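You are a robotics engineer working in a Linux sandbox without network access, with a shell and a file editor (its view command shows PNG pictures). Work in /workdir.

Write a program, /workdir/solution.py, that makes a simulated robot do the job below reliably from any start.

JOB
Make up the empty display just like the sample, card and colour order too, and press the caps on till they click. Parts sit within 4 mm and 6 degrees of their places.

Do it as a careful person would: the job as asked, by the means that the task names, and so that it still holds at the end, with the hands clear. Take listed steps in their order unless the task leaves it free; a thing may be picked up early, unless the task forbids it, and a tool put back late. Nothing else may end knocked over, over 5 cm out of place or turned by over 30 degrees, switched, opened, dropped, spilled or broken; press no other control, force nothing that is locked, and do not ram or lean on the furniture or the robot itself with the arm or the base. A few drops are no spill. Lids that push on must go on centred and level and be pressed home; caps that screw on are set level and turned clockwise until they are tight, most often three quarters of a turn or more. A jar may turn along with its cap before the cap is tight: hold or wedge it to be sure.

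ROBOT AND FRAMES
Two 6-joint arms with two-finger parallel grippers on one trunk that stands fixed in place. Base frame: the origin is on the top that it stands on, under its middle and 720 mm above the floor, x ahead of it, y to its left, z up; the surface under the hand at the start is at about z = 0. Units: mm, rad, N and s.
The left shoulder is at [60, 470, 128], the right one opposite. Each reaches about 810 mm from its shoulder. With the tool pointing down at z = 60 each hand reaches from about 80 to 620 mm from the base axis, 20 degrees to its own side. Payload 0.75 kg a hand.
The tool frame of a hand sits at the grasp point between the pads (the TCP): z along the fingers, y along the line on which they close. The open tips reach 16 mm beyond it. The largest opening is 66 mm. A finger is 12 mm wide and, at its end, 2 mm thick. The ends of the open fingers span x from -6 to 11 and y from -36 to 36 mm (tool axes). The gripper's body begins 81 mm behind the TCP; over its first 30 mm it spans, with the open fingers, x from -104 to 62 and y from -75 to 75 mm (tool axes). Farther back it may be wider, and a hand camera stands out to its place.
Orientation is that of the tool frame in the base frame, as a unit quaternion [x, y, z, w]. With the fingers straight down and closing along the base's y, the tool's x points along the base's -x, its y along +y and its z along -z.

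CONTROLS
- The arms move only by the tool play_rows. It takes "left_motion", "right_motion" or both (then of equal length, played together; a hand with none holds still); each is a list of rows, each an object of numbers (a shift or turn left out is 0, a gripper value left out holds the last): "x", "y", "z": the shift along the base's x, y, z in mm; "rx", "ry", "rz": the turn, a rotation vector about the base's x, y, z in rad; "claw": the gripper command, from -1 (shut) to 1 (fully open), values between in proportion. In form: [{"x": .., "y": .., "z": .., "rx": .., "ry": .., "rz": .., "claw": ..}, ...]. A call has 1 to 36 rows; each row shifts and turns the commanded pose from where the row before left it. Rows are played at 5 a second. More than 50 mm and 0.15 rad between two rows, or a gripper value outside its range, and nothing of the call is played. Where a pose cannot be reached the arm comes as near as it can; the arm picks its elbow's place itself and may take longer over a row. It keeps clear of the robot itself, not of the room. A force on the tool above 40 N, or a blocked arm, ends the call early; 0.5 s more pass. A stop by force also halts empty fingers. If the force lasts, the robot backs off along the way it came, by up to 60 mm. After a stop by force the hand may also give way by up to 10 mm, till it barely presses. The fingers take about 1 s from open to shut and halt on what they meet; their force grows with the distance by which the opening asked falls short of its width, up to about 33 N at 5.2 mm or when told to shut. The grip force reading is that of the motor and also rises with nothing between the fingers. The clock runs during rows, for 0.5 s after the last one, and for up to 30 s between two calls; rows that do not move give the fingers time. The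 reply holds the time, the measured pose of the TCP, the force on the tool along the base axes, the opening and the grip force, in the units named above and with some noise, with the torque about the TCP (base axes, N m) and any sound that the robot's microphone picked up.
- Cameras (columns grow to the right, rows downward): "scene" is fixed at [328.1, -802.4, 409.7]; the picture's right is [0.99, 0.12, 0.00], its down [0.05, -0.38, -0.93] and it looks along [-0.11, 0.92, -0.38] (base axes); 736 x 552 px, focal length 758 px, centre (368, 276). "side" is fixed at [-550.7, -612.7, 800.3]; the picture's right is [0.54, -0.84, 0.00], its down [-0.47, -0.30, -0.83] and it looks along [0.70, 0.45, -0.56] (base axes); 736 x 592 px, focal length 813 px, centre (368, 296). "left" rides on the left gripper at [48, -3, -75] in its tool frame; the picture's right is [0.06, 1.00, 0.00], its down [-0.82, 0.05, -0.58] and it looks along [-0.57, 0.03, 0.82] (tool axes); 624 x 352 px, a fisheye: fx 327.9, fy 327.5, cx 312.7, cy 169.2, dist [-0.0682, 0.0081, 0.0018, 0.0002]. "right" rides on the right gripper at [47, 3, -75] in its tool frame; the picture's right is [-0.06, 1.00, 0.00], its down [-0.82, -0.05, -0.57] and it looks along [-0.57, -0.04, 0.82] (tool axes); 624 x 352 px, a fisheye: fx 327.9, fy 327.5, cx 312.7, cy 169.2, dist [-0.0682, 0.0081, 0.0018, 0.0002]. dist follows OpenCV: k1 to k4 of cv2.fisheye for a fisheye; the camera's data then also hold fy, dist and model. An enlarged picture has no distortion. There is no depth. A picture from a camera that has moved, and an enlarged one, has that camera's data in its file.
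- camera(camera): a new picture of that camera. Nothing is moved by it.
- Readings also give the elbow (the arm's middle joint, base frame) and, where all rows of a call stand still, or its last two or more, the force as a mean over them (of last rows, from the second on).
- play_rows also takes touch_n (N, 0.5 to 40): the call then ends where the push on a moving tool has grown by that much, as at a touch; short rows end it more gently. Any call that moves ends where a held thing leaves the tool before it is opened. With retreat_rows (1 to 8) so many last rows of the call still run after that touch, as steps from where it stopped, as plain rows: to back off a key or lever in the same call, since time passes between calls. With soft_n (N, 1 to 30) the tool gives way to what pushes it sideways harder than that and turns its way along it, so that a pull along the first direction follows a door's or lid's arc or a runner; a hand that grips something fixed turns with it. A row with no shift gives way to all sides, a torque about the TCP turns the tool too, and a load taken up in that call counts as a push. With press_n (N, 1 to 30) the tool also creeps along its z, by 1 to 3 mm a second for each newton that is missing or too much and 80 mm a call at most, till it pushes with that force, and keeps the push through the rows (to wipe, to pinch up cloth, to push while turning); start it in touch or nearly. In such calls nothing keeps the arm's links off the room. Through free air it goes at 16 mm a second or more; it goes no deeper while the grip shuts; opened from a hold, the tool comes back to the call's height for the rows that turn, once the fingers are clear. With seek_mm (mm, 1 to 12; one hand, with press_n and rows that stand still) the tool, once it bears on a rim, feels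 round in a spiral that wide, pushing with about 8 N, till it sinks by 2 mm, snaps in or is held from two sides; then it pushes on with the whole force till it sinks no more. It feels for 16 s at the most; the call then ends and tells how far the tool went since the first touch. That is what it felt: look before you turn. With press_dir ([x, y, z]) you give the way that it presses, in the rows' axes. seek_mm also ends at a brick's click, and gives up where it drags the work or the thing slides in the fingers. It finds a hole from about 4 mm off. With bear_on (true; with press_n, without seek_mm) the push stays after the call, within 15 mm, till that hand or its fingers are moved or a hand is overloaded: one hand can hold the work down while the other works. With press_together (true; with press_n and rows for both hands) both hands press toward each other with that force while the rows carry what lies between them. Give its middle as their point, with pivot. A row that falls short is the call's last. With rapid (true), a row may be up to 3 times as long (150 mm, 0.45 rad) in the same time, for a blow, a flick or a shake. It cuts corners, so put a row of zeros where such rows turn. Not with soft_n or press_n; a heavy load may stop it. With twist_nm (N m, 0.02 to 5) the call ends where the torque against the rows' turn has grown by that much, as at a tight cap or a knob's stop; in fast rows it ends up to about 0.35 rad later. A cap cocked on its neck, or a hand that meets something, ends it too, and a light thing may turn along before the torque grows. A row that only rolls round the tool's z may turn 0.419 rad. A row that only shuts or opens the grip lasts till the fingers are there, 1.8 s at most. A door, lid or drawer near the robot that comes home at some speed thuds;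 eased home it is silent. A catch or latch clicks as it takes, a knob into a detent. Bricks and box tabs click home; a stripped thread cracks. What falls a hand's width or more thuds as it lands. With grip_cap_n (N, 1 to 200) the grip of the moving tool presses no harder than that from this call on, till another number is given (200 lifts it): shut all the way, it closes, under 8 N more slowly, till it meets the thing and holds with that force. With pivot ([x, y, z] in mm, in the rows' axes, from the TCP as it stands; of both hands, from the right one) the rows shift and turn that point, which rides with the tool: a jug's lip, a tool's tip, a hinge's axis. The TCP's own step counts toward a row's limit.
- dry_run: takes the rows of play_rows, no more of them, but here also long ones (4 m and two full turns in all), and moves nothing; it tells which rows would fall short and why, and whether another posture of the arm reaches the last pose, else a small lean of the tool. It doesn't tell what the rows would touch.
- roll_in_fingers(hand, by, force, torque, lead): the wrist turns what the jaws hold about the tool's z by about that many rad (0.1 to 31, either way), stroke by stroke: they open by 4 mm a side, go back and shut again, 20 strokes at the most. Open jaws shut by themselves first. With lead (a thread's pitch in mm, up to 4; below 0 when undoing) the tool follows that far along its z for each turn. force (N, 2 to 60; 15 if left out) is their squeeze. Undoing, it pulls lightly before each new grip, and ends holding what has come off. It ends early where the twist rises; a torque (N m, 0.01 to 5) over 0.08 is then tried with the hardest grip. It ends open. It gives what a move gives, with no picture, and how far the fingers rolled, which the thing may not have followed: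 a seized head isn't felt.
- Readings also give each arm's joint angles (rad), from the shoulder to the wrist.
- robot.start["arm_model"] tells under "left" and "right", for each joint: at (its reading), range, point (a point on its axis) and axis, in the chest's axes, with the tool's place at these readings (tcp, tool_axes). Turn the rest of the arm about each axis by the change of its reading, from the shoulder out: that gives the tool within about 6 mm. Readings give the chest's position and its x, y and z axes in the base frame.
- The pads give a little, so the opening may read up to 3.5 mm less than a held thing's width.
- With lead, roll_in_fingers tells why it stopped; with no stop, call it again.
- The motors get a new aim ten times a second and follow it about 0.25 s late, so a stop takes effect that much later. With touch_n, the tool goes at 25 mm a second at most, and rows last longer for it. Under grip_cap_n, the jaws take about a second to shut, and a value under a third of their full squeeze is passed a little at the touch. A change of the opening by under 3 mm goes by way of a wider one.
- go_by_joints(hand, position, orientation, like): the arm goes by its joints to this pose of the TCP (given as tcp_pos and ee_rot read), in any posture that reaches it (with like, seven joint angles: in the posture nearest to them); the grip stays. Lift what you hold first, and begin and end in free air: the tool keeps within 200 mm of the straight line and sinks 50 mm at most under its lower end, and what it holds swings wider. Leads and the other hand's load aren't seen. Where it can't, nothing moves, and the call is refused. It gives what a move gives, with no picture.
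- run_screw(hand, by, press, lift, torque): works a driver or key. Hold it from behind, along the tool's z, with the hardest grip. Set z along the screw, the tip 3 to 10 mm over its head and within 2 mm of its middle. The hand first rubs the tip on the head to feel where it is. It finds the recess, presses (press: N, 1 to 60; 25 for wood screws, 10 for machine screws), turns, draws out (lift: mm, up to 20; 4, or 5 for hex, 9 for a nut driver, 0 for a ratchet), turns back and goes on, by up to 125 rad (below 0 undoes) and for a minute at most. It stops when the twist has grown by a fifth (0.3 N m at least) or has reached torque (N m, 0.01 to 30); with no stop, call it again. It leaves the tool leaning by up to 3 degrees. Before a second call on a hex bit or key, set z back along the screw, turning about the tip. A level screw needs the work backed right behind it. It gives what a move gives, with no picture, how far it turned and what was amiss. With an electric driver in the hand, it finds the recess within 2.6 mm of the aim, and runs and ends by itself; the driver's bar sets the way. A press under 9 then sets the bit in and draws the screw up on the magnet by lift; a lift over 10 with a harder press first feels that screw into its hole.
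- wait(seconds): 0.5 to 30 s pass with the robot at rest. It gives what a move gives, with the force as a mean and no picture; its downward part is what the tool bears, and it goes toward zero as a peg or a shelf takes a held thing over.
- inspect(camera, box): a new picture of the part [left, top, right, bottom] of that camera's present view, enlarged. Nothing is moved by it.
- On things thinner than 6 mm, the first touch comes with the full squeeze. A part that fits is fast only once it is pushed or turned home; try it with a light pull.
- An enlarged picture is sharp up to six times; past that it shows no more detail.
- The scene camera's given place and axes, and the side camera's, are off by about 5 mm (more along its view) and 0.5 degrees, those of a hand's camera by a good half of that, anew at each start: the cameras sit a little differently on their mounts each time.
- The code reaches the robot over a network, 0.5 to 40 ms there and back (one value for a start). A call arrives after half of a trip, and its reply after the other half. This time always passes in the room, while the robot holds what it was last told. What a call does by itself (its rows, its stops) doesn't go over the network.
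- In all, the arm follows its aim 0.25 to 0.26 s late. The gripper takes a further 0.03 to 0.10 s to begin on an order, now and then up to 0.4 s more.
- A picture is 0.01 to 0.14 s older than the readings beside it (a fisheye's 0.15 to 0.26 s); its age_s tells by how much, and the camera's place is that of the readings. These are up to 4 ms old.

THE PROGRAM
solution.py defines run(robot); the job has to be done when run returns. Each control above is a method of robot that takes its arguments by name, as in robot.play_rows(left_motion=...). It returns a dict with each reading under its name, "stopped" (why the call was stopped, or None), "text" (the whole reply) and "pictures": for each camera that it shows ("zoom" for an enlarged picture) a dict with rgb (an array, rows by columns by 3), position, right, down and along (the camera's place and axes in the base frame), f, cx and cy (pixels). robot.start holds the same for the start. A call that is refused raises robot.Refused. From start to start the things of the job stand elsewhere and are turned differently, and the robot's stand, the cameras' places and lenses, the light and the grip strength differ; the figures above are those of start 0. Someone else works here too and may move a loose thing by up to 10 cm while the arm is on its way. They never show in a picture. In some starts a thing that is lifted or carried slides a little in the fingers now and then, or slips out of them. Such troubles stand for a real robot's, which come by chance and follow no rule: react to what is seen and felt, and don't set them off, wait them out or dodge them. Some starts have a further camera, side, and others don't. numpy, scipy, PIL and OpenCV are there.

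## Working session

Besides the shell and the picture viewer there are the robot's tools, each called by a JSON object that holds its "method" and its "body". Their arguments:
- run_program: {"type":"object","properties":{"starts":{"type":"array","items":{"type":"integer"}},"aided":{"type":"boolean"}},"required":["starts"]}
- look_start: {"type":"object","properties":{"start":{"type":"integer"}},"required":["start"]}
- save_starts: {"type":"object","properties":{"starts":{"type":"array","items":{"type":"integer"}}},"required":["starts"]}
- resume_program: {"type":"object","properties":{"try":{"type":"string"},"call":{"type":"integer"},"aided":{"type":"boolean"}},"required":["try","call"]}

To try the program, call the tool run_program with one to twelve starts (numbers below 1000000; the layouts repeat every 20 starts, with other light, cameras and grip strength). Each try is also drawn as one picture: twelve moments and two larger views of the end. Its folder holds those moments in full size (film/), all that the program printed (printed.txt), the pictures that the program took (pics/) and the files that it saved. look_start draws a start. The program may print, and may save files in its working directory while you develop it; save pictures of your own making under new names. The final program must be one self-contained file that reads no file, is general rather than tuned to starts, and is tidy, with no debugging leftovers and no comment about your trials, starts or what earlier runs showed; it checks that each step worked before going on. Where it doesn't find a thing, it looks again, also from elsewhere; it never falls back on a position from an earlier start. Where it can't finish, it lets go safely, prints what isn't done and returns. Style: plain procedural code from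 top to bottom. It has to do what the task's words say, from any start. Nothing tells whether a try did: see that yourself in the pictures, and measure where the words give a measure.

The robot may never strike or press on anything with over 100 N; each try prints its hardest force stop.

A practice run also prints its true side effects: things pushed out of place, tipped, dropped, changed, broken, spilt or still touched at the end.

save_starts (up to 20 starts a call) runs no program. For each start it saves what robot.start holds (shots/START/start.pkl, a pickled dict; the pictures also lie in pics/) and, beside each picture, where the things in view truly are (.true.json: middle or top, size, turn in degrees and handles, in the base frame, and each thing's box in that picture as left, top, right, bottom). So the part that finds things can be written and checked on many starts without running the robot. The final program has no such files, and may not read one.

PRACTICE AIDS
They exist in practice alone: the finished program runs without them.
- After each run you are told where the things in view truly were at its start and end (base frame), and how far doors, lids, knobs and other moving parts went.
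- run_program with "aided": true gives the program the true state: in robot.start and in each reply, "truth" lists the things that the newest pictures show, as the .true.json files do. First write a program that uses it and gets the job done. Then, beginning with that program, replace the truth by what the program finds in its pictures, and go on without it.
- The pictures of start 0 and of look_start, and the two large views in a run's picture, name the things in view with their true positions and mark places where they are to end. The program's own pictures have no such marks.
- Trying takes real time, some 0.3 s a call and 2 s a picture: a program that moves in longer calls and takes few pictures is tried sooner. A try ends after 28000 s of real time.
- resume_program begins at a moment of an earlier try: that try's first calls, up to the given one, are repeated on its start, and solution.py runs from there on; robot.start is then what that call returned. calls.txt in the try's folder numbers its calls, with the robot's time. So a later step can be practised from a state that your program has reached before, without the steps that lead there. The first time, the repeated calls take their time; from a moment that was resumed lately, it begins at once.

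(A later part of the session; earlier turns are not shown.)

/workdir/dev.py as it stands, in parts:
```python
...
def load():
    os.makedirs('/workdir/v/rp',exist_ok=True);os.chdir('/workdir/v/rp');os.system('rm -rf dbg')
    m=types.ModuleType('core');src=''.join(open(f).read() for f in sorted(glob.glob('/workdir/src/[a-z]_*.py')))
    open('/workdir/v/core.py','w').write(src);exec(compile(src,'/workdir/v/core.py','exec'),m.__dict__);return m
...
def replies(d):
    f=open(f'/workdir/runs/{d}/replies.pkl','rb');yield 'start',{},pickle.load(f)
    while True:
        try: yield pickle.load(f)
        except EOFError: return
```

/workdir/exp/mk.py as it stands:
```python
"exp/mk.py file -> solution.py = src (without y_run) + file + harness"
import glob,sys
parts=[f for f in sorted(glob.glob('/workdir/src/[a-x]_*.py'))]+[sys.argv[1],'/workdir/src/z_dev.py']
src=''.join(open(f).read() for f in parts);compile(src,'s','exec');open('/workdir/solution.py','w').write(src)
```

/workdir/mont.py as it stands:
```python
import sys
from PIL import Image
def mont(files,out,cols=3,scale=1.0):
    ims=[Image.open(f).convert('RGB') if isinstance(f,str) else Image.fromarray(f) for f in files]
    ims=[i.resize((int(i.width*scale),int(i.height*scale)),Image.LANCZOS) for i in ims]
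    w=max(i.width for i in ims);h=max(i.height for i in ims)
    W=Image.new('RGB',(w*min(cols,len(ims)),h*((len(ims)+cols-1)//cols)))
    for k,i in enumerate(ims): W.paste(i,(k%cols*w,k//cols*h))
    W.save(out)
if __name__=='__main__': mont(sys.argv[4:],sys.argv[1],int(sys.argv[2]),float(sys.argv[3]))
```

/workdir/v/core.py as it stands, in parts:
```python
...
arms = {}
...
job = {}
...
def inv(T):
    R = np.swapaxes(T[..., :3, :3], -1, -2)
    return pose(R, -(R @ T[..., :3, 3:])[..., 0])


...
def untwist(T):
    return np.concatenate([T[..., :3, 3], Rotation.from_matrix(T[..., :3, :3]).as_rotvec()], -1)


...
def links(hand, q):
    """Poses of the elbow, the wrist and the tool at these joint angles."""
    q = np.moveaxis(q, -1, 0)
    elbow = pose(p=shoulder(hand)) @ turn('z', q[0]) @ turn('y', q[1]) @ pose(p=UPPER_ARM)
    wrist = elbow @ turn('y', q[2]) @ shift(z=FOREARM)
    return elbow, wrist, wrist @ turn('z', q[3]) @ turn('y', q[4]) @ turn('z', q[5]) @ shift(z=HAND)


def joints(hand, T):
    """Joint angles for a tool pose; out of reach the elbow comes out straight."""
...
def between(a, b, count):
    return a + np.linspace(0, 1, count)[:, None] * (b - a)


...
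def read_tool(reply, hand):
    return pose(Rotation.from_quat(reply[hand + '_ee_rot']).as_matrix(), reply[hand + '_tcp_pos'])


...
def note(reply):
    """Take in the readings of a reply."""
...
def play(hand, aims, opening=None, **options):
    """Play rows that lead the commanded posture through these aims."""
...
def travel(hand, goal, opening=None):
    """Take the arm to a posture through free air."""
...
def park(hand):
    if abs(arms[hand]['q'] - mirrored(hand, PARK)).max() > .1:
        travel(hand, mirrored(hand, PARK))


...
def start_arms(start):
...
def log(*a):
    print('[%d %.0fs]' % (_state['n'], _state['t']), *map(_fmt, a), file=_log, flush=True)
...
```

```bash
cd /workdir && cut -c1-170 runs/012_start0/log.txt | sed 's/  */ /g'
```

```text
[4 14s] time: 14.0
left_tcp_pos: [273.1, -52.2, 192.5]
left_ee_rot: [0.943, -0.286, 0.161, 0.054]
left_ft_force: [1.6, -4.3, 2.7]
left_ft_torque: [0.15, -0.01, 0.04]
left_opening: 66.0
left_grip_force: 0.2
left_joint angles: [1.253, 0.564, 0.0, 0.904, -0.202, 1.4, -2.47]
left_elbow: [126.7, 270.5, 349.4]
right_tcp_pos: [263.6, -501.1, 329.0]
right_ee_rot: [0.001, 0.999, -0.002, 0.039]
right_ft_force: [2.0, -0.3, 2.5]
right_ft_torque: [-0.02, 0.06, -0.03]
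right_opening: 65.9
right_grip_force: 0.1
right_joint angles: [-0.161, -0.492, 0.0, 1.696, 0.009, 1.862, -0.157]
right_elbow: [-26.6, -455.7, 420.9]
chest position: [0.1, -0.1, 127.8]
chest axes: [[1.0, 0.0, 0.0], [0.0, 1.0, 0.0], [0.0, 0.0, 1.0]]
[5 15s] aim [0. 0. 0. 0. 0. 0.] q [-3.53 13.23 5.58 1.42 -0.99 -0.12] lag [ 3.53 -13.23 -5.58 -1.42 0.99 0.12]
[6 16s] A aim [ 20. -40. 30. 20. 20. 20.] q [15.23 10.07 27.16 18.92 18.36 15.03] lag [ 4.77 -50.07 2.84 1.08 1.64 4.97]
[7 17s] A0 aim [0. 0. 0. 0. 0. 0.] q [ 1.2 6.35 16.01 1.44 2.79 -4.3 ] lag [ -1.2 -6.35 -16.01 -1.44 -2.79 4.3 ]
[8 18s] A aim [ 20. -40. 30. 20. 20. 20.] q [19.11 6.66 34.03 13.88 11.95 19.96] lag [ 0.89 -46.66 -4.03 6.12 8.05 0.04]
[9 18s] A0 aim [0. 0. 0. 0. 0. 0.] q [ 1.19 7.32 21.64 -1.12 -3.32 2.85] lag [ -1.19 -7.32 -21.64 1.12 3.32 -2.85]
[10 19s] A aim [ 20. -40. 30. 20. 20. 20.] q [16.49 6.28 34.53 15.25 9.78 15.09] lag [ 3.51 -46.28 -4.53 4.75 10.22 4.91]
[11 20s] A0 aim [0. 0. 0. 0. 0. 0.] q [ 1.55 6.12 12.62 1.21 2.98 0.92] lag [ -1.55 -6.12 -12.62 -1.21 -2.98 -0.92]
[12 21s] A aim [ 20. -40. 30. 20. 20. 20.] q [16.22 6.21 26.85 19.01 19.46 16.6 ] lag [ 3.78 -46.21 3.15 0.99 0.54 3.4 ]
[13 22s] A0 aim [0. 0. 0. 0. 0. 0.] q [ 0.44 8.46 14.98 1.99 2.85 1.23] lag [ -0.44 -8.46 -14.98 -1.99 -2.85 -1.23]
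[14 23s] A aim [ 20. -40. 30. 20. 20. 20.] q [16.91 5.14 35.97 17.78 12.74 13.76] lag [ 3.09 -45.14 -5.97 2.22 7.26 6.24]
[15 24s] A0 aim [0. 0. 0. 0. 0. 0.] q [ 2.41 4.94 14.48 1.83 3.65 3.69] lag [ -2.41 -4.94 -14.48 -1.83 -3.65 -3.69]
[16 25s] A aim [-20. 40. -30. -20. -20. -20.] q [-17.54 45.12 -17.09 -18.74 -14.42 -18.02] lag [ -2.46 -5.12 -12.91 -1.26 -5.58 -1.98]
[17 26s] A1 aim [0. 0. 0. 0. 0. 0.] q [-4.77 46.52 0.69 -1.69 -2.74 -9.9 ] lag [ 4.77 -46.52 -0.69 1.69 2.74 9.9 ]
[18 27s] A aim [-20. 40. -30. -20. -20. -20.] q [-18.56 46.07 -22.59 -19.72 -11.41 -18.3 ] lag [-1.44 -6.07 -7.41 -0.28 -8.59 -1.7 ]
[19 28s] A1 aim [0. 0. 0. 0. 0. 0.] q [-4.75 44.53 -4.35 -1.1 5.66 -6.41] lag [ 4.75 -44.53 4.35 1.1 -5.66 6.41]
[20 29s] A aim [-20. 40. -30. -20. -20. -20.] q [-18.73 49.08 -24.54 -16.86 -11.86 -18.73] lag [-1.27 -9.08 -5.46 -3.14 -8.14 -1.27]
[21 30s] A1 aim [0. 0. 0. 0. 0. 0.] q [-1.99 48.98 -2.33 -6.46 -1.14 -0.26] lag [ 1.99 -48.98 2.33 6.46 1.14 0.26]
[22 30s] C aim [ 0. -40. 0. 0. 0. 0.] q [-1.03 8. -0.94 -0.45 -1.43 3.59] lag [ 1.03 -48. 0.94 0.45 1.43 -3.59]
[23 31s] C aim [0. 0. 0. 0. 0. 0.] q [-1.41 7.89 5.82 -1.11 -2.39 2.46] lag [ 1.41 -7.89 -5.82 1.11 2.39 -2.46]
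[24 32s] C aim [ 0. -40. 0. 0. 0. 0.] q [-0.76 6.58 1.53 -4.44 5.33 2.61] lag [ 0.76 -46.58 -1.53 4.44 -5.33 -2.61]
[25 33s] C aim [0. 0. 0. 0. 0. 0.] q [-0.57 7.23 12.48 -4.42 -6.19 2.45] lag [ 0.57 -7.23 -12.48 4.42 6.19 -2.45]
[26 34s] C aim [ 0. -40. 0. 0. 0. 0.] q [ 1.74 6.88 11.14 -5.08 -1.7 0.92] lag [ -1.74 -46.88 -11.14 5.08 1.7 -0.92]
[27 35s] C aim [0. 0. 0. 0. 0. 0.] q [ 0.99 7.46 10.06 -2.43 -0.69 2.17] lag [ -0.99 -7.46 -10.06 2.43 0.69 -2.17]
[28 36s] C aim [ 0. -40. 0. 0. 0. 0.] q [ 2.37 6.98 3.9 -0.78 1.38 4.95] lag [ -2.37 -46.98 -3.9 0.78 -1.38 -4.95]
[29 37s] C aim [0. 0. 0. 0. 0. 0.] q [ 2.7 5.61 16.41 -1.96 -11.34 4.87] lag [ -2.7 -5.61 -16.41 1.96 11.34 -4.87]
[30 38s] B2 aim [0. 0. 3. 0. 0. 0.] q [ 2.03 10.23 5.26 -0.99 2.95 -0.15] lag [ -2.03 -10.23 -2.26 0.99 -2.95 0.15]
[31 39s] B2 aim [0. 0. 6. 0. 0. 0.] q [ 2.06 12.05 3.28 -1.51 5.85 0.2 ] lag [ -2.06 -12.05 2.72 1.51 -5.85 -0.2 ]
[32 40s] B2 aim [0. 0. 9. 0. 0. 0.] q [ 1.65 9.27 18.19 0.04 -4.03 -3.07] lag [-1.65 -9.27 -9.19 -0.04 4.03 3.07]
[33 41s] B2 aim [ 0. 0. 12. 0. 0. 0.] q [ 2.44 11.57 16.8 1.33 0.79 0.02] lag [ -2.44 -11.57 -4.8 -1.33 -0.79 -0.02]
[34 42s] B2 aim [ 0. 0. 15. 0. 0. 0.] q [ 0.87 10.25 21.93 3. -1.01 -2.19] lag [ -0.87 -10.25 -6.93 -3. 1.01 2.19]
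[35 42s] B2 aim [ 0. 0. 18. 0. 0. 0.] q [ 0.33 11.94 25.82 1.18 -2.5 -3.37] lag [ -0.33 -11.94 -7.82 -1.18 2.5 3.37]
[36 44s] B2 aim [ 0. 0. 21. 0. 0. 0.] q [ 0.81 11.23 30.28 -0.76 -5.27 -1.52] lag [ -0.81 -11.23 -9.28 0.76 5.27 1.52]
[37 45s] B2 aim [ 0. 0. 24. 0. 0. 0.] q [ 0.55 10.31 38.47 -2.09 -11.22 -3.04] lag [ -0.55 -10.31 -14.47 2.09 11.22 3.04]
[38 46s] B2 aim [ 0. 0. 27. 0. 0. 0.] q [ 0.66 11.03 36.78 -0.21 -3.88 -4.71] lag [ -0.66 -11.03 -9.78 0.21 3.88 4.71]
[39 46s] B2 aim [ 0. 0. 30. 0. 0. 0.] q [ 0.21 12.57 34.75 0.85 -2.11 -2.46] lag [ -0.21 -12.57 -4.75 -0.85 2.11 2.46]
[40 47s] B2 aim [ 0. 0. 27. 0. 0. 0.] q [ 0.09 11.92 36.19 0.9 -2.86 -2.74] lag [ -0.09 -11.92 -9.19 -0.9 2.86 2.74]
[41 48s] B2 aim [ 0. 0. 24. 0. 0. 0.] q [ 0.69 13.22 30.87 -0.86 2.5 -3.63] lag [ -0.69 -13.22 -6.87 0.86 -2.5 3.63]
[42 49s] B2 aim [ 0. 0. 21. 0. 0. 0.] q [ 0.33 11.2 31.39 0.32 -1.74 -3.74] lag [ -0.33 -11.2 -10.39 -0.32 1.74 3.74]
[43 50s] B2 aim [ 0. 0. 18. 0. 0. 0.] q [ 0.33 11.16 31.79 0.34 -2.09 -3.81] lag [ -0.33 -11.16 -13.79 -0.34 2.09 3.81]
[44 51s] B2 aim [ 0. 0. 15. 0. 0. 0.] q [ 0.27 11.7 30.2 0.32 -1.05 -3.66] lag [ -0.27 -11.7 -15.2 -0.32 1.05 3.66]
[45 52s] B2 aim [ 0. 0. 12. 0. 0. 0.] q [-0.4 14.86 19.53 1.88 5.32 -2.99] lag [ 0.4 -14.86 -7.53 -1.88 -5.32 2.99]
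[46 53s] B2 aim [0. 0. 9. 0. 0. 0.] q [-0.04 13.99 15.96 1.01 5.22 -2.16] lag [ 0.04 -13.99 -6.96 -1.01 -5.22 2.16]
[47 54s] B2 aim [0. 0. 6. 0. 0. 0.] q [-1.14 13.4 14.1 4.18 1.35 -5.47] lag [ 1.14 -13.4 -8.1 -4.18 -1.35 5.47]
[48 55s] B2 aim [0. 0. 3. 0. 0. 0.] q [-1.14 13.4 14.1 4.18 1.35 -5.47] lag [ 1.14 -13.4 -11.1 -4.18 -1.35 5.47]
[49 56s] B2 aim [0. 0. 0. 0. 0. 0.] q [-0.14 13.57 12.2 1.08 2.35 -4.08] lag [ 0.14 -13.57 -12.2 -1.08 -2.35 4.08]
[50 56s] B4 aim [0. 0. 0. 0. 2. 0.] q [-0.33 13.55 11.22 1.1 3.36 -4.06] lag [ 0.33 -13.55 -11.22 -1.1 -1.36 4.06]
[51 57s] B4 aim [0. 0. 0. 0. 4. 0.] q [-0.39 14.07 10. 1.09 4.06 -3.98] lag [ 0.39 -14.07 -10. -1.09 -0.06 3.98]
[52 58s] B4 aim [0. 0. 0. 0. 6. 0.] q [-1.06 13.54 10.65 2.92 2.96 -4.84] lag [ 1.06 -13.54 -10.65 -2.92 3.04 4.84]
[53 59s] B4 aim [0. 0. 0. 0. 8. 0.] q [-0.64 14.44 9.05 1.13 4.69 -4.11] lag [ 0.64 -14.44 -9.05 -1.13 3.31 4.11]
[54 60s] B4 aim [ 0. 0. 0. 0. 10. 0.] q [-1.05 14.63 7.77 -0.95 9.69 -3.83] lag [ 1.05 -14.63 -7.77 0.95 0.31 3.83]
[55 61s] B4 aim [ 0. 0. 0. 0. 12. 0.] q [-0.87 14.79 7.51 -1. 9.76 -3.63] lag [ 0.87 -14.79 -7.51 1. 2.24 3.63]
[56 62s] B4 aim [ 0. 0. 0. 0. 14. 0.] q [-0.87 14.79 7.51 -1. 9.76 -3.63] lag [ 0.87 -14.79 -7.51 1. 4.24 3.63]
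[57 63s] B4 aim [ 0. 0. 0. 0. 16. 0.] q [-0.74 13.6 11.2 -0.95 7.28 -4.01] lag [ 0.74 -13.6 -11.2 0.95 8.72 4.01]
[58 64s] B4 aim [ 0. 0. 0. 0. 18. 0.] q [-0.51 14.68 9.58 0.11 9.39 -3.54] lag [ 0.51 -14.68 -9.58 -0.11 8.61 3.54]
[59 65s] B4 aim [ 0. 0. 0. 0. 20. 0.] q [-0.22 13.74 9.02 -2.45 21.97 -0.4 ] lag [ 0.22 -13.74 -9.02 2.45 -1.97 0.4 ]
[60 66s] B4 aim [ 0. 0. 0. 0. 18. 0.] q [ 0.23 13.57 8.8 -2.37 19.4 1.77] lag [ -0.23 -13.57 -8.8 2.37 -1.4 -1.77]
[61 67s] B4 aim [ 0. 0. 0. 0. 16. 0.] q [ 0.23 13.52 9.21 -2.36 19.04 1.7 ] lag [ -0.23 -13.52 -9.21 2.36 -3.04 -1.7 ]
[62 68s] B4 aim [ 0. 0. 0. 0. 14. 0.] q [ 0.7 14.31 8.06 -3.51 17.4 2.66] lag [ -0.7 -14.31 -8.06 3.51 -3.4 -2.66]
[63 68s] B4 aim [ 0. 0. 0. 0. 12. 0.] q [ 0.7 14.31 8.06 -3.51 17.4 2.66] lag [ -0.7 -14.31 -8.06 3.51 -5.4 -2.66]
[64 69s] B4 aim [ 0. 0. 0. 0. 10. 0.] q [ 0.21 14.79 8.24 -3.37 16.84 2.04] lag [ -0.21 -14.79 -8.24 3.37 -6.84 -2.04]
[65 70s] B4 aim [0. 0. 0. 0. 8. 0.] q [-0.43 15.44 3.36 -1.2 17.24 1.8 ] lag [ 0.43 -15.44 -3.36 1.2 -9.24 -1.8 ]
[66 71s] B4 aim [0. 0. 0. 0. 6. 0.] q [ 0.57 15.48 2.68 -4.25 17.18 2.94] lag [ -0.57 -15.48 -2.68 4.25 -11.18 -2.94]
[67 72s] B4 aim [0. 0. 0. 0. 4. 0.] q [ 0.08 14.99 3.91 -2.46 15.42 2.16] lag [ -0.08 -14.99 -3.91 2.46 -11.42 -2.16]
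[68 73s] B4 aim [0. 0. 0. 0. 2. 0.] q [-0.53 14.88 10.26 -1.62 -0.74 -0.14] lag [ 0.53 -14.88 -10.26 1.62 2.74 0.14]
[69 74s] B4 aim [0. 0. 0. 0. 0. 0.] q [-0.53 14.78 11.09 -1.6 -1.47 -0.29] lag [ 0.53 -14.78 -11.09 1.6 1.47 0.29]
[70 75s] B0 aim [1. 0. 0. 0. 0. 0.] q [-0.46 14.27 12.31 -1.59 -2.17 -0.37] lag [ 1.46 -14.27 -12.31 1.59 2.17 0.37]
[71 76s] B0 aim [2. 0. 0. 0. 0. 0.] q [-0.28 14.37 12.46 -1.63 -2.45 -0.23] lag [ 2.28 -14.37 -12.46 1.63 2.45 0.23]
[72 77s] B0 aim [3. 0. 0. 0. 0. 0.] q [-0.09 14.48 12.61 -1.67 -2.74 -0.1 ] lag [ 3.09 -14.48 -12.61 1.67 2.74 0.1 ]
[73 78s] B0 aim [4. 0. 0. 0. 0. 0.] q [ 0.1 14.64 12.34 -1.73 -2.67 0.11] lag [ 3.9 -14.64 -12.34 1.73 2.67 -0.11]
[74 78s] B0 aim [5. 0. 0. 0. 0. 0.] q [ 3.2 15.48 10.26 -2.28 -1.95 1.49] lag [ 1.8 -15.48 -10.26 2.28 1.95 -1.49]
[75 79s] B0 aim [6. 0. 0. 0. 0. 0.] q [ 3.39 15.69 9.57 -2.34 -1.51 1.77] lag [ 2.61 -15.69 -9.57 2.34 1.51 -1.77]
[76 80s] B0 aim [7. 0. 0. 0. 0. 0.] q [ 4.19 15.9 8.88 -2.57 -1.2 2.66] lag [ 2.81 -15.9 -8.88 2.57 1.2 -2.66]
[77 81s] B0 aim [8. 0. 0. 0. 0. 0.] q [ 3.8 16.65 7.5 0.81 0.52 -2.09] lag [ 4.2 -16.65 -7.5 -0.81 -0.52 2.09]
[78 82s] B0 aim [9. 0. 0. 0. 0. 0.] q [ 3.99 16.81 7.23 0.76 0.6 -1.88] lag [ 5.01 -16.81 -7.23 -0.76 -0.6 1.88]
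[79 83s] B0 aim [10. 0. 0. 0. 0. 0.] q [ 5.79 16.43 8.24 0.62 -0.26 -2.17] lag [ 4.21 -16.43 -8.24 -0.62 0.26 2.17]
[80 84s] B0 aim [9. 0. 0. 0. 0. 0.] q [ 5.97 16.59 7.97 0.57 -0.19 -1.96] lag [ 3.03 -16.59 -7.97 -0.57 0.19 1.96]
[81 85s] B0 aim [8. 0. 0. 0. 0. 0.] q [ 6.1 17.17 7.31 0.53 -0.13 -1.83] lag [ 1.9 -17.17 -7.31 -0.53 0.13 1.83]
[82 86s] B0 aim [7. 0. 0. 0. 0. 0.] q [ 6.47 15.95 9.81 -0.47 -2.66 -4.32] lag [ 0.53 -15.95 -9.81 0.47 2.66 4.32]
[83 87s] B0 aim [6. 0. 0. 0. 0. 0.] q [ 6.47 15.86 10.64 -0.44 -3.38 -4.47] lag [ -0.47 -15.86 -10.64 0.44 3.38 4.47]
[84 88s] B0 aim [5. 0. 0. 0. 0. 0.] q [ 5.81 15.54 11.25 -0.14 -3.84 -4.64] lag [ -0.81 -15.54 -11.25 0.14 3.84 4.64]
[85 88s] B0 aim [4. 0. 0. 0. 0. 0.] q [ 5.05 16.47 9.27 0.22 -2.24 -7.67] lag [ -1.05 -16.47 -9.27 -0.22 2.24 7.67]
[86 89s] B0 aim [3. 0. 0. 0. 0. 0.] q [ 4.58 14.56 12.95 1.23 -5.67 -2.3 ] lag [ -1.58 -14.56 -12.95 -1.23 5.67 2.3 ]
[87 90s] B0 aim [2. 0. 0. 0. 0. 0.] q [ 4.33 14.87 12.42 1.28 -5.41 -2.51] lag [ -2.33 -14.87 -12.42 -1.28 5.41 2.51]
[88 91s] B0 aim [1. 0. 0. 0. 0. 0.] q [ 1.63 16.64 7.84 1.08 0.52 -2.37] lag [ -0.63 -16.64 -7.84 -1.08 -0.52 2.37]
[89 92s] B0 aim [0. 0. 0. 0. 0. 0.] q [ 1.21 16.89 7.12 0.98 0.63 -0.19] lag [ -1.21 -16.89 -7.12 -0.98 -0.63 0.19]
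[90 93s] B1 aim [0. 4. 0. 0. 0. 0.] q [-0.36 17.45 6.7 2.54 2.42 -1.65] lag [ 0.36 -13.45 -6.7 -2.54 -2.42 1.65]
[91 94s] B1 aim [0. 8. 0. 0. 0. 0.] q [-0.21 16.26 8.92 -1.39 -0.74 -1.78] lag [ 0.21 -8.26 -8.92 1.39 0.74 1.78]
[92 95s] B1 aim [ 0. 12. 0. 0. 0. 0.] q [ 0.18 16.66 8.71 -2.63 -2.62 -1.55] lag [-0.18 -4.66 -8.71 2.63 2.62 1.55]
[93 96s] B1 aim [ 0. 16. 0. 0. 0. 0.] q [-0.03 22.13 7.93 -3.55 -1.38 -2.64] lag [ 0.03 -6.13 -7.93 3.55 1.38 2.64]
[94 97s] B1 aim [ 0. 20. 0. 0. 0. 0.] q [-0.24 27.01 5.03 0.19 -1.28 -1.26] lag [ 0.24 -7.01 -5.03 -0.19 1.28 1.26]
[95 98s] B1 aim [ 0. 24. 0. 0. 0. 0.] q [ 0.34 29.89 5.19 -2.01 -0.5 -0.81] lag [-0.34 -5.89 -5.19 2.01 0.5 0.81]
[96 98s] B1 aim [ 0. 28. 0. 0. 0. 0.] q [-0.2 36.44 3.32 -1.08 -0.61 -1.87] lag [ 0.2 -8.44 -3.32 1.08 0.61 1.87]
[97 100s] B1 aim [ 0. 32. 0. 0. 0. 0.] q [ 0.13 42.31 -0.65 -2.92 5.59 0.92] lag [ -0.13 -10.31 0.65 2.92 -5.59 -0.92]
[98 100s] B1 aim [ 0. 36. 0. 0. 0. 0.] q [-0.54 44.77 3.5 -1.18 -2. 0.68] lag [ 0.54 -8.77 -3.5 1.18 2. -0.68]
[99 101s] B1 aim [ 0. 40. 0. 0. 0. 0.] q [ 0.62 42.24 13.21 -5.65 -8.65 0.71] lag [ -0.62 -2.24 -13.21 5.65 8.65 -0.71]
[100 102s] B1 aim [ 0. 36. 0. 0. 0. 0.] q [ 0.74 42.48 12.17 -5.36 -3.63 3.33] lag [ -0.74 -6.48 -12.17 5.36 3.63 -3.33]
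[101 103s] B1 aim [ 0. 32. 0. 0. 0. 0.] q [ 0.13 43.62 9.83 -2.18 -1.72 0.92] lag [ -0.13 -11.62 -9.83 2.18 1.72 -0.92]
[102 104s] B1 aim [ 0. 28. 0. 0. 0. 0.] q [ 0.59 44.5 12.25 -4.11 -4.04 2.87] lag [ -0.59 -16.5 -12.25 4.11 4.04 -2.87]
[103 105s] B1 aim [ 0. 24. 0. 0. 0. 0.] q [ 0.66 43.96 13.84 -4.09 -5.09 2.72] lag [ -0.66 -19.96 -13.84 4.09 5.09 -2.72]
[104 106s] B1 aim [ 0. 20. 0. 0. 0. 0.] q [ 0. 43.77 12.26 -1.55 0.44 0.13] lag [ -0. -23.77 -12.26 1.55 -0.44 -0.13]
[105 107s] B1 aim [ 0. 16. 0. 0. 0. 0.] q [ 0.55 43.34 6.58 -4.04 2.78 2.23] lag [ -0.55 -27.34 -6.58 4.04 -2.78 -2.23]
[106 108s] B1 aim [ 0. 12. 0. 0. 0. 0.] q [ 0.64 42.74 0.43 -3.78 6.64 3.36] lag [ -0.64 -30.74 -0.43 3.78 -6.64 -3.36]
[107 109s] B1 aim [0. 8. 0. 0. 0. 0.] q [ 0.42 43.21 4.13 -3.09 -0.16 2.02] lag [ -0.42 -35.21 -4.13 3.09 0.16 -2.02]
[108 110s] B1 aim [0. 4. 0. 0. 0. 0.] q [ 0.49 41.79 0.89 -3.26 4.4 3. ] lag [ -0.49 -37.79 -0.89 3.26 -4.4 -3. ]
[109 110s] B1 aim [0. 0. 0. 0. 0. 0.] q [ 0.49 41.91 -0.32 -3.3 5.47 3.22] lag [ -0.49 -41.91 0.32 3.3 -5.47 -3.22]
[109 110s] real 105.57 cpu 1.28
```

```bash
cd /workdir && python3 - <<'E' | sed 's/  */ /g'
import sys;sys.path.insert(0,'/workdir')
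from dev import *
K=load();q0=np.array([-1.25,.55,.9,.2,1.4,2.47]);T0=K.links('left',q0)[2]
np.set_printoptions(precision=1,suppress=True,linewidth=200)
for i,(n,k,r) in enumerate(replies('012_start0')):
    if 5<=i<=50 or 70<=i<=80:
        j=np.array(r['left_joint angles'])[[0,1,3,4,5,6]]*[-1,1,1,-1,1,-1];P=K.read_tool(r,'left')
        Tj=K.links('left',j)[2]
        print(i,'j',(j-q0)*1e3,'ik-j',(K.joints('left',P)-j)*1e3,'p',P[:3,3]-T0[:3,3],'p-fk',P[:3,3]-Tj[:3,3],'r-fk',K.untwist(P@K.inv(Tj))[3:]*1e3)
print(r['left_tcp_pos'],r['left_ee_rot'],r['left_joint angles'])
E
```

```text
5 j [-3. 14. 6. 2. -2. 0.] ik-j [-0.5 -0.8 -0.4 -0.6 1. -0.1] p [-1.5 -0.9 -9.3] p-fk [-0.4 0. 0.5] r-fk [-0.4 0.5 -0.3]
6 j [14. 10. 29. 20. 17. 17.] ik-j [ 1.2 0.1 -1.8 -1.1 1.4 -2. ] p [ 9.1 11.4 -15.3] p-fk [0.5 0.2 0.5] r-fk [-1.3 1.2 3.3]
7 j [ 2. 7. 16. 1. 3. -2.] ik-j [-0.8 -0.7 0. 0.4 -0.2 -2.3] p [ 0.1 2.8 -9.3] p-fk [-0.3 -0.1 0.4] r-fk [-1.3 -0.3 1.4]
8 j [20. 7. 34. 15. 12. 21.] ik-j [-0.9 -0.3 0. -1.1 -0. -1. ] p [ 10.1 12. -15.7] p-fk [-0.7 -0.3 0.1] r-fk [-1. 1.1 0. ]
9 j [ 2. 7. 23. -1. -5. 5.] ik-j [-0.8 0.3 -1.4 -0.1 1.7 -2.1] p [ -0.3 2.3 -11.6] p-fk [-0.5 -0.1 0.2] r-fk [-0. 0.7 1.5]
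10 j [16. 7. 34. 15. 10. 15.] ik-j [ 0.5 -0.7 0.5 0.3 -0.2 0.1] p [ 9.1 11.2 -15.5] p-fk [0.3 0.2 0.2] r-fk [-0.3 -0.4 0.4]
11 j [ 2. 7. 11. 1. 3. 1.] ik-j [-0.4 -0.9 1.6 0.2 -0. -0.1] p [ 0.4 2.4 -8. ] p-fk [-0.3 0.2 -0.1] r-fk [ 0.7 0. -0.4]
12 j [16. 7. 25. 20. 21. 17.] ik-j [ 0.2 -0.8 1.9 -1. -1.5 -0.4] p [ 9.5 12. -13.1] p-fk [-0.1 0. -0.2] r-fk [-0.8 0.8 0.2]
13 j [ 0. 7. 18. 2. 1. 1.] ik-j [ 0.4 1.5 -3. -0. 1.8 0.2] p [ -0.1 2.4 -10.1] p-fk [ 0.3 -0.1 0.1] r-fk [0.3 0.1 0.6]
14 j [16. 5. 37. 18. 12. 15.] ik-j [ 0.9 0.1 -1. -0.2 0.7 -1.2] p [ 9.5 12.3 -15.4] p-fk [0.4 0.2 0.2] r-fk [-0.6 0.3 2.2]
15 j [ 2. 5. 15. 1. 1. 5.] ik-j [ 0.4 -0.1 -0.5 0.8 2.7 -1.3] p [ 0.8 3.1 -8. ] p-fk [0.2 0.6 0.1] r-fk [1.8 0.2 2.3]
16 j [-17. 47. -20. -20. -12. -16.] ik-j [-0.5 -1.9 2.9 1.3 -2.4 -2. ] p [-10.2 -12.8 -19.4] p-fk [-0.1 0.1 0.2] r-fk [-1.4 -1.2 1.1]
17 j [-5. 47. 2. -3. -4. -9.] ik-j [ 0.2 -0.5 -1.3 1.3 1.3 -0.9] p [ -1.8 -4.2 -26.4] p-fk [0.4 0.2 0.7] r-fk [-0.4 -1.2 1.4]
18 j [-19. 45. -22. -18. -12. -18.] ik-j [ 0.4 1.1 -0.6 -1.7 0.6 -0.3] p [-10.8 -13.4 -18.2] p-fk [-0.1 -0.1 -0.5] r-fk [0.4 2. 0.7]
19 j [-5. 45. -6. -1. 7. -6.] ik-j [ 0.3 -0.5 1.6 -0.1 -1.3 -0.4] p [ -1.9 -3.3 -23.9] p-fk [ 0.1 0.1 -0.2] r-fk [-0.3 0.1 0.4]
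20 j [-19. 49. -22. -17. -14. -18.] ik-j [ 0.3 0.1 -2.5 0.1 2.1 -0.7] p [-10.2 -13.8 -19.1] p-fk [0.2 0.1 0.7] r-fk [-0.5 -0.1 1.4]
21 j [-1. 49. -1. -6. -4. 0.] ik-j [-1. -0. -1.3 -0.5 2.9 -0.3] p [ -1.1 -4.2 -27. ] p-fk [-0.7 0.1 0.3] r-fk [ 1.2 1. -0.2]
22 j [-1. 7. 1. 1. -2. 3.] ik-j [-0. 1. -1.9 -1.4 0.6 0.6] p [-0.3 -1.2 -4.1] p-fk [-0.2 -0.3 0. ] r-fk [-0.7 1.1 -0.6]
23 j [-1. 7. 6. -3. -4. 3.] ik-j [-0.4 0.9 -0.2 1.9 1.6 -0.5] p [-0.9 -0.5 -6.4] p-fk [ 0.1 0.2 -0.5] r-fk [ 2.6 -0.9 0.6]
24 j [-1. 7. 1. -5. 5. 3.] ik-j [ 0.2 -0.4 0.5 0.6 0.3 -0.4] p [-1.4 0.3 -4.7] p-fk [0.2 0.3 0.1] r-fk [ 0.5 -0.3 0.7]
25 j [-1. 7. 13. -3. -7. 3.] ik-j [ 0.4 0.2 -0.5 -1.4 0.8 -0.6] p [-1.2 -0.2 -8.3] p-fk [-0. 0.1 -0. ] r-fk [-0.1 1.6 1. ]
26 j [ 0. 7. 11. -3. -2. 3.] ik-j [ 1.7 -0.1 0.1 -2.1 0.3 -2.1] p [-0.3 0.9 -7.9] p-fk [ 0.5 0.3 -0.1] r-fk [-0.9 2.5 3.5]
27 j [ 0. 7. 11. -3. -2. 3.] ik-j [ 1. 0.5 -0.9 0.6 1.3 -0.8] p [-0.2 0.9 -7.8] p-fk [0.6 0.3 0. ] r-fk [ 0.7 -0.1 2.1]
28 j [ 2. 7. 6. -1. 0. 5.] ik-j [ 0.4 -0. -2.1 0.2 1.4 -0. ] p [ 1. 0.8 -5.4] p-fk [0.3 0. 0.7] r-fk [-0.7 -0.4 0.7]
29 j [ 2. 7. 15. -1. -9. 7.] ik-j [ 0.7 -1.4 1.4 -1. -2.3 -2.1] p [ 1. 0.4 -8.4] p-fk [ 0.2 -0. 0.4] r-fk [-3. 0.6 2.2]
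30 j [ 2. 9. 8. -1. 1. 1.] ik-j [ 0. 1.2 -2.7 0. 2. -1.2] p [ 0.7 1. -7.8] p-fk [ 0.1 -0.1 0.2] r-fk [0.1 0.4 1.5]
31 j [ 2. 10. 8. -1. 1. 1.] ik-j [ 0.1 2. -4.7 -0.5 4.8 -0.8] p [ 0.6 1.1 -8.3] p-fk [-0. 0. 0.2] r-fk [1.6 1.4 1.7]
32 j [ 2. 10. 16. -1. -4. 0.] ik-j [-0.4 -0.7 2.2 1. -0. -3.1] p [ 0.4 1.7 -11.4] p-fk [-0.1 0.4 -0.3] r-fk [0.9 0. 2.6]
33 j [ 2. 10. 20. 2. -2. -2.] ik-j [ 0.4 1.6 -3.2 -0.7 2.8 2. ] p [ 0.9 2.5 -12.4] p-fk [ 0.1 -0. 0.1] r-fk [ 1.4 0.7 -1. ]
34 j [ 0. 10. 22. 4. -2. -2.] ik-j [ 0.9 0.3 -0.1 -1. 1. -0.2] p [ 0.2 2.8 -13.3] p-fk [ 0.2 0.3 -0.2] r-fk [0.7 1.4 1.2]
35 j [ 0. 10. 29. 1. -5. -2.] ik-j [ 0.3 1.9 -3.2 0.2 2.5 -1.4] p [ -0.5 2.8 -15.6] p-fk [ 0.3 -0.1 -0.1] r-fk [0.8 0.5 2.1]
36 j [ 0. 10. 30. 1. -5. -2.] ik-j [ 0.8 1.2 0.3 -1.8 -0.3 0.5] p [ -0.7 3. -16.7] p-fk [ 0.1 -0. -0.8] r-fk [0.8 2. 0.2]
37 j [ 0. 10. 37. -1. -11. -2.] ik-j [ 0.5 0.3 1.5 -1.1 -0.2 -1. ] p [ -1.2 3.1 -18.8] p-fk [ 0. 0.2 -0.7] r-fk [0.9 1.7 1.4]
38 j [ 0. 12. 37. 1. -4. -4.] ik-j [ 0.7 -1. -0.2 -1.2 0.1 -0.7] p [ -1.1 4.3 -18.9] p-fk [0.1 0.1 0.6] r-fk [-1.6 0.9 1.3]
39 j [ 0. 12. 37. 1. -4. -4.] ik-j [ 0.2 0.6 -2.2 -0.2 1.9 1.5] p [ -1.1 4.2 -19.1] p-fk [0.1 0. 0.4] r-fk [ 0.5 -0. -0.9]
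40 j [ 0. 12. 37. 1. -4. -4.] ik-j [ 0.1 -0.1 -0.8 -0.1 1.1 1.3] p [ -1.2 4.3 -19.2] p-fk [0. 0.1 0.3] r-fk [ 0.5 -0. -0.9]
41 j [ 0. 12. 34. 1. 0. -4.] ik-j [ 0.7 1.2 -3.1 -1.9 2.5 0.4] p [ -1.2 4.4 -18.4] p-fk [ 0.1 -0.1 0.2] r-fk [0. 1.9 0.7]
42 j [ 0. 12. 30. 1. -2. -4.] ik-j [ 0.3 -0.8 1.4 -0.7 0.3 0.3] p [ -1. 3.8 -17.2] p-fk [-0.1 0.3 -0.1] r-fk [0.7 0.9 0.1]
43 j [ 0. 12. 30. 2. -2. -4.] ik-j [ 0.3 -0.8 1.8 -1.7 -0.1 0.2] p [ -1. 3.8 -17.3] p-fk [-0.2 0.3 -0.2] r-fk [0.3 1.8 0. ]
44 j [ 0. 12. 29. 2. 0. -4.] ik-j [ 0.3 -0.3 1.2 -1.7 -1.1 0.3] p [ -1. 3.7 -17.1] p-fk [-0.2 -0. -0.3] r-fk [-0.6 1.5 -0.4]
45 j [ 0. 12. 25. 2. 1. -4.] ik-j [-0.4 2.9 -5.5 -0.1 4.3 1. ] p [ -0.8 3. -15.4] p-fk [-0.1 -0.3 0.1] r-fk [ 1.7 0.5 -0.5]
46 j [ 0. 12. 20. 2. 1. -4.] ik-j [-0. 2. -4. -1. 4.2 1.8] p [ -0.6 2.5 -13.7] p-fk [-0.2 -0. 0. ] r-fk [ 2.1 1.3 -1. ]
47 j [-1. 12. 15. 2. 1. -4.] ik-j [-0.1 1.4 -0.9 2.2 0.4 -1.5] p [ -0.3 1.5 -12.4] p-fk [ 0.4 -0. -0.4] r-fk [ 1.1 -1.5 1.5]
48 j [-1. 12. 15. 2. 1. -4.] ik-j [-0.1 1.4 -0.9 2.2 0.4 -1.5] p [ -0.3 1.5 -12.4] p-fk [ 0.4 -0. -0.4] r-fk [ 1.1 -1.5 1.5]
49 j [-1. 12. 13. 4. 1. -4.] ik-j [ 0.9 1.6 -0.8 -2.9 1.3 -0.1] p [ -0.3 1.4 -12. ] p-fk [-0.1 0. -0.8] r-fk [1. 3.5 0.9]
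50 j [-1. 14. 13. 4. 1. -4.] ik-j [ 0.7 -0.4 -1.8 -2.9 2.4 -0.1] p [ -0.4 1.4 -11.7] p-fk [-0.2 0.1 0.6] r-fk [-0.9 2.8 0.9]
70 j [ 0. 15. 9. -1. -2. 1.] ik-j [-0.5 -0.7 3.3 -0.6 -0.2 -1.4] p [ -0.7 0.3 -12.3] p-fk [-0.5 0.4 -0.8] r-fk [1.7 1.6 0.7]
71 j [ 0. 15. 11. -1. -2. 1.] ik-j [-0.3 -0.6 1.5 -0.6 -0.5 -1.2] p [ -0.6 0.3 -12.4] p-fk [-0.3 0.1 -0.2] r-fk [-0.2 0.9 0.7]
72 j [ 0. 15. 11. -1. -2. 1.] ik-j [-0.1 -0.5 1.6 -0.7 -0.7 -1.1] p [ -0.5 0.3 -12.5] p-fk [-0.2 0.1 -0.3] r-fk [-0.2 0.9 0.7]
73 j [ 0. 15. 11. -1. -2. 1.] ik-j [ 0.1 -0.4 1.3 -0.7 -0.7 -0.9] p [ -0.4 0.3 -12.5] p-fk [-0.1 0.1 -0.3] r-fk [-0.2 0.9 0.7]
74 j [ 2. 15. 11. -1. -2. 1.] ik-j [ 1.2 0.5 -0.7 -1.3 0.1 0.5] p [ 1.2 0.7 -12.3] p-fk [ 0.4 0. -0.1] r-fk [-0.5 1. 0.6]
75 j [ 2. 15. 11. -1. -2. 1.] ik-j [ 1.4 0.7 -1.4 -1.3 0.5 0.8] p [ 1.3 0.7 -12.2] p-fk [0.5 0. 0. ] r-fk [-0.5 1. 0.6]
76 j [ 4. 15. 9. -1. -2. 3.] ik-j [ 0.2 0.9 -0.1 -1.6 0.8 -0.3] p [ 1.7 0.8 -12.1] p-fk [-0.2 0. -0.6] r-fk [0.9 2.1 0.5]
77 j [ 4. 15. 9. 1. -2. -2.] ik-j [-0.2 1.7 -1.5 -0.2 2.5 -0.1] p [ 2.1 1. -12. ] p-fk [-0.2 0.1 -0.5] r-fk [2.4 1.1 0.4]
78 j [ 4. 15. 9. 1. -2. -2.] ik-j [-0. 1.8 -1.8 -0.2 2.6 0.1] p [ 2.2 1. -12. ] p-fk [-0.1 0.1 -0.5] r-fk [2.4 1.1 0.4]
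79 j [ 6. 15. 9. 1. -2. -2.] ik-j [-0.2 1.4 -0.8 -0.4 1.7 -0.2] p [ 3.1 1.4 -12.1] p-fk [-0.2 0.1 -0.6] r-fk [2.1 1.2 0.3]
80 j [ 6. 15. 9. 1. -2. -2.] ik-j [-0. 1.6 -1. -0.4 1.8 0. ] p [ 3.2 1.4 -12.1] p-fk [-0.1 0.1 -0.6] r-fk [2.1 1.2 0.3]
[274.6, -52.9, 177.5] [0.945, -0.287, 0.15, 0.043] [1.25, 0.592, 0.0, 0.899, -0.199, 1.405, -2.471]
```

```bash
cd /workdir && cat > exp/e2.py <<'E'
def run(robot):
    job.update(robot=robot, mounts={})
    start_arms(robot.start)
    park('right');park('left')
    h='left';q0=np.array([-1.25,.55,.9,.2,1.4,2.47])
    travel(h,q0)
    T=links(h,q0)[2]
    r=note(robot.go_by_joints(hand=h,position=T[:3,3].tolist(),orientation=Rotation.from_matrix(T[:3,:3]).as_quat().tolist()))
    arms[h]['aim']=q0
    np.set_printoptions(precision=1)
    def go(d,n=1,tag='',**k):
        a=q0+np.array(d)*1e-3
        r=play(h,[*between(arms[h]['aim'],a,n+1)[1:],a],**k);j=np.array(r['left_joint angles'])[[0,1,3,4,5,6]]*[-1,1,1,-1,1,-1]
        log(tag,'j',(j-q0)*1e3,'p',np.array(r['left_tcp_pos'])-T[:3,3])
    go([20,40,30,20,20,20],4,'go')
    for k in range(8): go([20,40,30,20,20,20],3,'still')
    for k in range(6):
        go([20,0,30,20,20,20],10,'C10');go([20,40,30,20,20,20],10,'C10')
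    for k in range(7):
        go([0,-30,0,0,0,0],12,'A12');go([20,40,30,20,20,20],12,'A12 +')
    for k in range(5):
        go([0,-30,0,0,0,0],3,'A3t',touch_n=30);go([20,40,30,20,20,20],3,'A3t +',touch_n=30)
    r=robot.inspect(camera=h,box=[100,0,452,352]);log(list(r.keys()),{k:v for k,v in r['pictures']['zoom'].items() if k!='rgb'})
E
python3 exp/mk.py exp/e2.py
```

```text
(no output)
```

{"method": "run_program", "body": {"starts": [0]}}

```text
start 0: the program ran to its end; ended at 130 s after 50 calls; force stops 0; side effects: none; picture: runs/013_start0/film.png
truly, at the start (base frame, mm): display block middle [231.0, -107.0, 17.0], turned -160.0 degrees; header card middle [496.0, 111.0, 79.0], turned -75.0 degrees; clear tube middle [255.0, 204.0, 52.0], turned -68.0 degrees; brown cone middle [347.0, -237.0, 48.0], turned -88.0 degrees; clear tube middle [274.0, 158.0, 52.0], turned -68.0 degrees; pink cone middle [297.0, -239.0, 48.0], turned -88.0 degrees; clear tube middle [302.0, 223.0, 52.0], turned -68.0 degrees; white cone middle [349.0, -287.0, 48.0], turned -88.0 degrees; clear tube middle [320.0, 176.0, 52.0], turned -68.0 degrees; green cone middle [299.0, -289.0, 48.0], turned -88.0 degrees; brown cap middle [444.0, -261.0, 8.0], turned -12.0 degrees; pink cap middle [397.0, 29.0, 8.0], turned 20.0 degrees; white cap middle [401.0, -157.0, 8.0], turned 87.0 degrees; green cap middle [135.0, -215.0, 8.0], turned 154.0 degrees; tube rack middle [288.0, 190.0, 15.0], turned -68.0 degrees; card holder middle [494.0, 110.0, 12.0], turned -75.0 degrees
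truly, at the end (base frame, mm): display block middle [231.0, -107.0, 17.0], turned -160.0 degrees; header card middle [496.0, 111.0, 79.0], turned -75.0 degrees; clear tube middle [255.0, 204.0, 52.0], turned -68.0 degrees; brown cone middle [347.0, -237.0, 48.0], turned -88.0 degrees; clear tube middle [274.0, 158.0, 52.0], turned -68.0 degrees; pink cone middle [297.0, -239.0, 48.0], turned -88.0 degrees; clear tube middle [302.0, 223.0, 52.0], turned -68.0 degrees; white cone middle [349.0, -287.0, 48.0], turned -88.0 degrees; clear tube middle [320.0, 176.0, 52.0], turned -68.0 degrees; green cone middle [299.0, -289.0, 48.0], turned -88.0 degrees; brown cap middle [444.0, -261.0, 8.0], turned -12.0 degrees; pink cap middle [397.0, 29.0, 8.0], turned 20.0 degrees; white cap middle [401.0, -157.0, 8.0], turned 87.0 degrees; green cap middle [135.0, -215.0, 8.0], turned 154.0 degrees; cone rack middle [323.0, -263.0, 14.0], turned -88.0 degrees; tube rack middle [288.0, 190.0, 15.0], turned -68.0 degrees
```

```bash
cd /workdir && cut -c1-900 runs/013_start0/log.txt | sed 's/  */ /g'
```

```text
[5 16s] go j [20. 47. 27. 15. 19. 17.] p [ 11.2 10.7 -35.3]
[6 17s] still j [20. 47. 27. 15. 19. 17.] p [ 11.2 10.9 -35.8]
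[7 18s] still j [20. 47. 29. 15. 19. 17.] p [ 11.2 10.9 -36.3]
[8 19s] still j [20. 47. 29. 15. 21. 17.] p [ 11.3 11.1 -36.8]
[9 21s] still j [20. 49. 29. 15. 21. 17.] p [ 11.3 11. -37.3]
[10 22s] still j [20. 49. 29. 15. 21. 17.] p [ 11.4 11.1 -37.7]
[11 23s] still j [20. 49. 30. 15. 21. 17.] p [ 11.2 11.4 -38. ]
[12 25s] still j [21. 49. 30. 15. 21. 17.] p [ 11.2 11.4 -38.4]
[13 26s] still j [21. 50. 30. 15. 21. 17.] p [ 11.1 11.8 -38.7]
[14 29s] C10 j [21. 49. 30. 20. 22. 21.] p [ 12.1 11.9 -38.1]
[15 31s] C10 j [20. 50. 32. 18. 24. 19.] p [ 11.5 12.7 -39.4]
[16 34s] C10 j [20. 49. 34. 20. 22. 17.] p [ 11.7 12.8 -38.3]
[17 37s] C10 j [20. 47. 42. 20. 14. 21.] p [ 11.2 12.6 -40.3]
[18 40s] C10 j [20. 45. 39. 22. 17. 17.] p [ 11.5 12.8 -38.9]
[19 42s] C10 j [20. 43. 44. 16. 15. 17.] p [ 10.5 13.1 -40.4]
[20 45s] C10 j [18. 43. 35. 22. 22. 15.] p [ 11.1 12.9 -37.1]
[21 48s] C10 j [18. 47. 37. 20. 19. 15.] p [ 10.9 12.2 -38.7]
[22 50s] C10 j [20. 45. 39. 22. 17. 14.] p [ 11.4 12.3 -38.4]
[23 53s] C10 j [18. 47. 39. 18. 17. 21.] p [ 10.5 12.4 -40. ]
[24 56s] C10 j [20. 43. 46. 20. 15. 19.] p [ 10.7 13.4 -39.9]
[25 59s] C10 j [20. 45. 42. 18. 19. 21.] p [ 10.8 13.3 -39.8]
[26 62s] A12 j [ 2. 19. 11. 1. 0. 3.] p [ 1.1 1.1 -15.1]
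[27 65s] A12 + j [16. 42. 35. 20. 19. 17.] p [ 9.8 11.8 -35.8]
[28 68s] A12 j [ 2. 17. 9. -3. 5. 7.] p [ 0.3 1.4 -13.7]
[29 71s] A12 + j [16. 47. 32. 20. 19. 17.] p [ 10.2 10.7 -37.5]
[30 74s] A12 j [ 4. 22. 6. -3. 7. 3.] p [ 1.6 1.1 -14.5]
[31 77s] A12 + j [16. 49. 32. 18. 17. 19.] p [ 9.8 10.5 -38.2]
[32 81s] A12 j [ 2. 17. 11. 1. 0. 3.] p [ 1.1 1. -13.5]
[33 84s] A12 + j [18. 42. 44. 16. 14. 19.] p [ 9.6 12.4 -38.5]
[34 87s] A12 j [ 0. 17. 8. 2. 3. 0.] p [ 0.3 0.8 -12.1]
[35 90s] A12 + j [18. 43. 41. 20. 14. 21.] p [ 10.8 12.1 -37.7]
[36 93s] A12 j [ 2. 15. 13. 4. -2. -2.] p [ 1. 1.4 -13.3]
[37 96s] A12 + j [18. 43. 32. 15. 19. 17.] p [ 9.5 11.1 -36.2]
[38 99s] A12 j [ 2. 22. 4. -1. 7. 1.] p [ 1.3 1.1 -14.1]
[39 102s] A12 + j [18. 43. 35. 20. 14. 21.] p [ 10.4 10.9 -36.6]
[40 105s] A3t j [-1. 26. 2. 4. 5. -2.] p [ 0.4 -0.1 -15.4]
[41 108s] A3t + j [18. 45. 32. 16. 17. 19.] p [ 10. 10.8 -36.3]
[42 111s] A3t j [ 4. 15. 8. 2. 3. 1.] p [ 1.8 1.9 -12. ]
[43 114s] A3t + j [20. 49. 22. 13. 22. 24.] p [ 11.1 10.4 -35.8]
[44 116s] A3t j [ 2. 10. 22. 2. -4. 1.] p [ 1.4 2.5 -13.1]
[45 119s] A3t + j [18. 42. 42. 20. 14. 19.] p [ 10. 12.1 -37.6]
[46 122s] A3t j [ 0. 12. 20. -3. 1. 0.] p [ -1.6 2.4 -14.4]
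[47 125s] A3t + j [18. 47. 39. 18. 17. 21.] p [ 10.7 12.1 -39.7]
[48 128s] A3t j [ 4. 15. 20. -1. -4. 0.] p [ 1.3 1.8 -15.7]
[49 130s] A3t + j [18. 38. 48. 20. 7. 19.] p [ 10.7 11.9 -37.3]
[50 130s] (stopped text 1.22 times; it has an f, cx and cy of its own pictures) {'position': array([304.3, -54.8, 250.4]), 'right': array([-0.5, -0.9, -0. ]), 'down': array([-0.8, 0.5, 0.3]), 'along': array([-0.3, 0.2, -0.9]), 'f': 400.4, 'cx': 395.5, 'cy': 295.0, 'age_s': 0.218}
[50 130s] real 106.10 cpu 1.15
```

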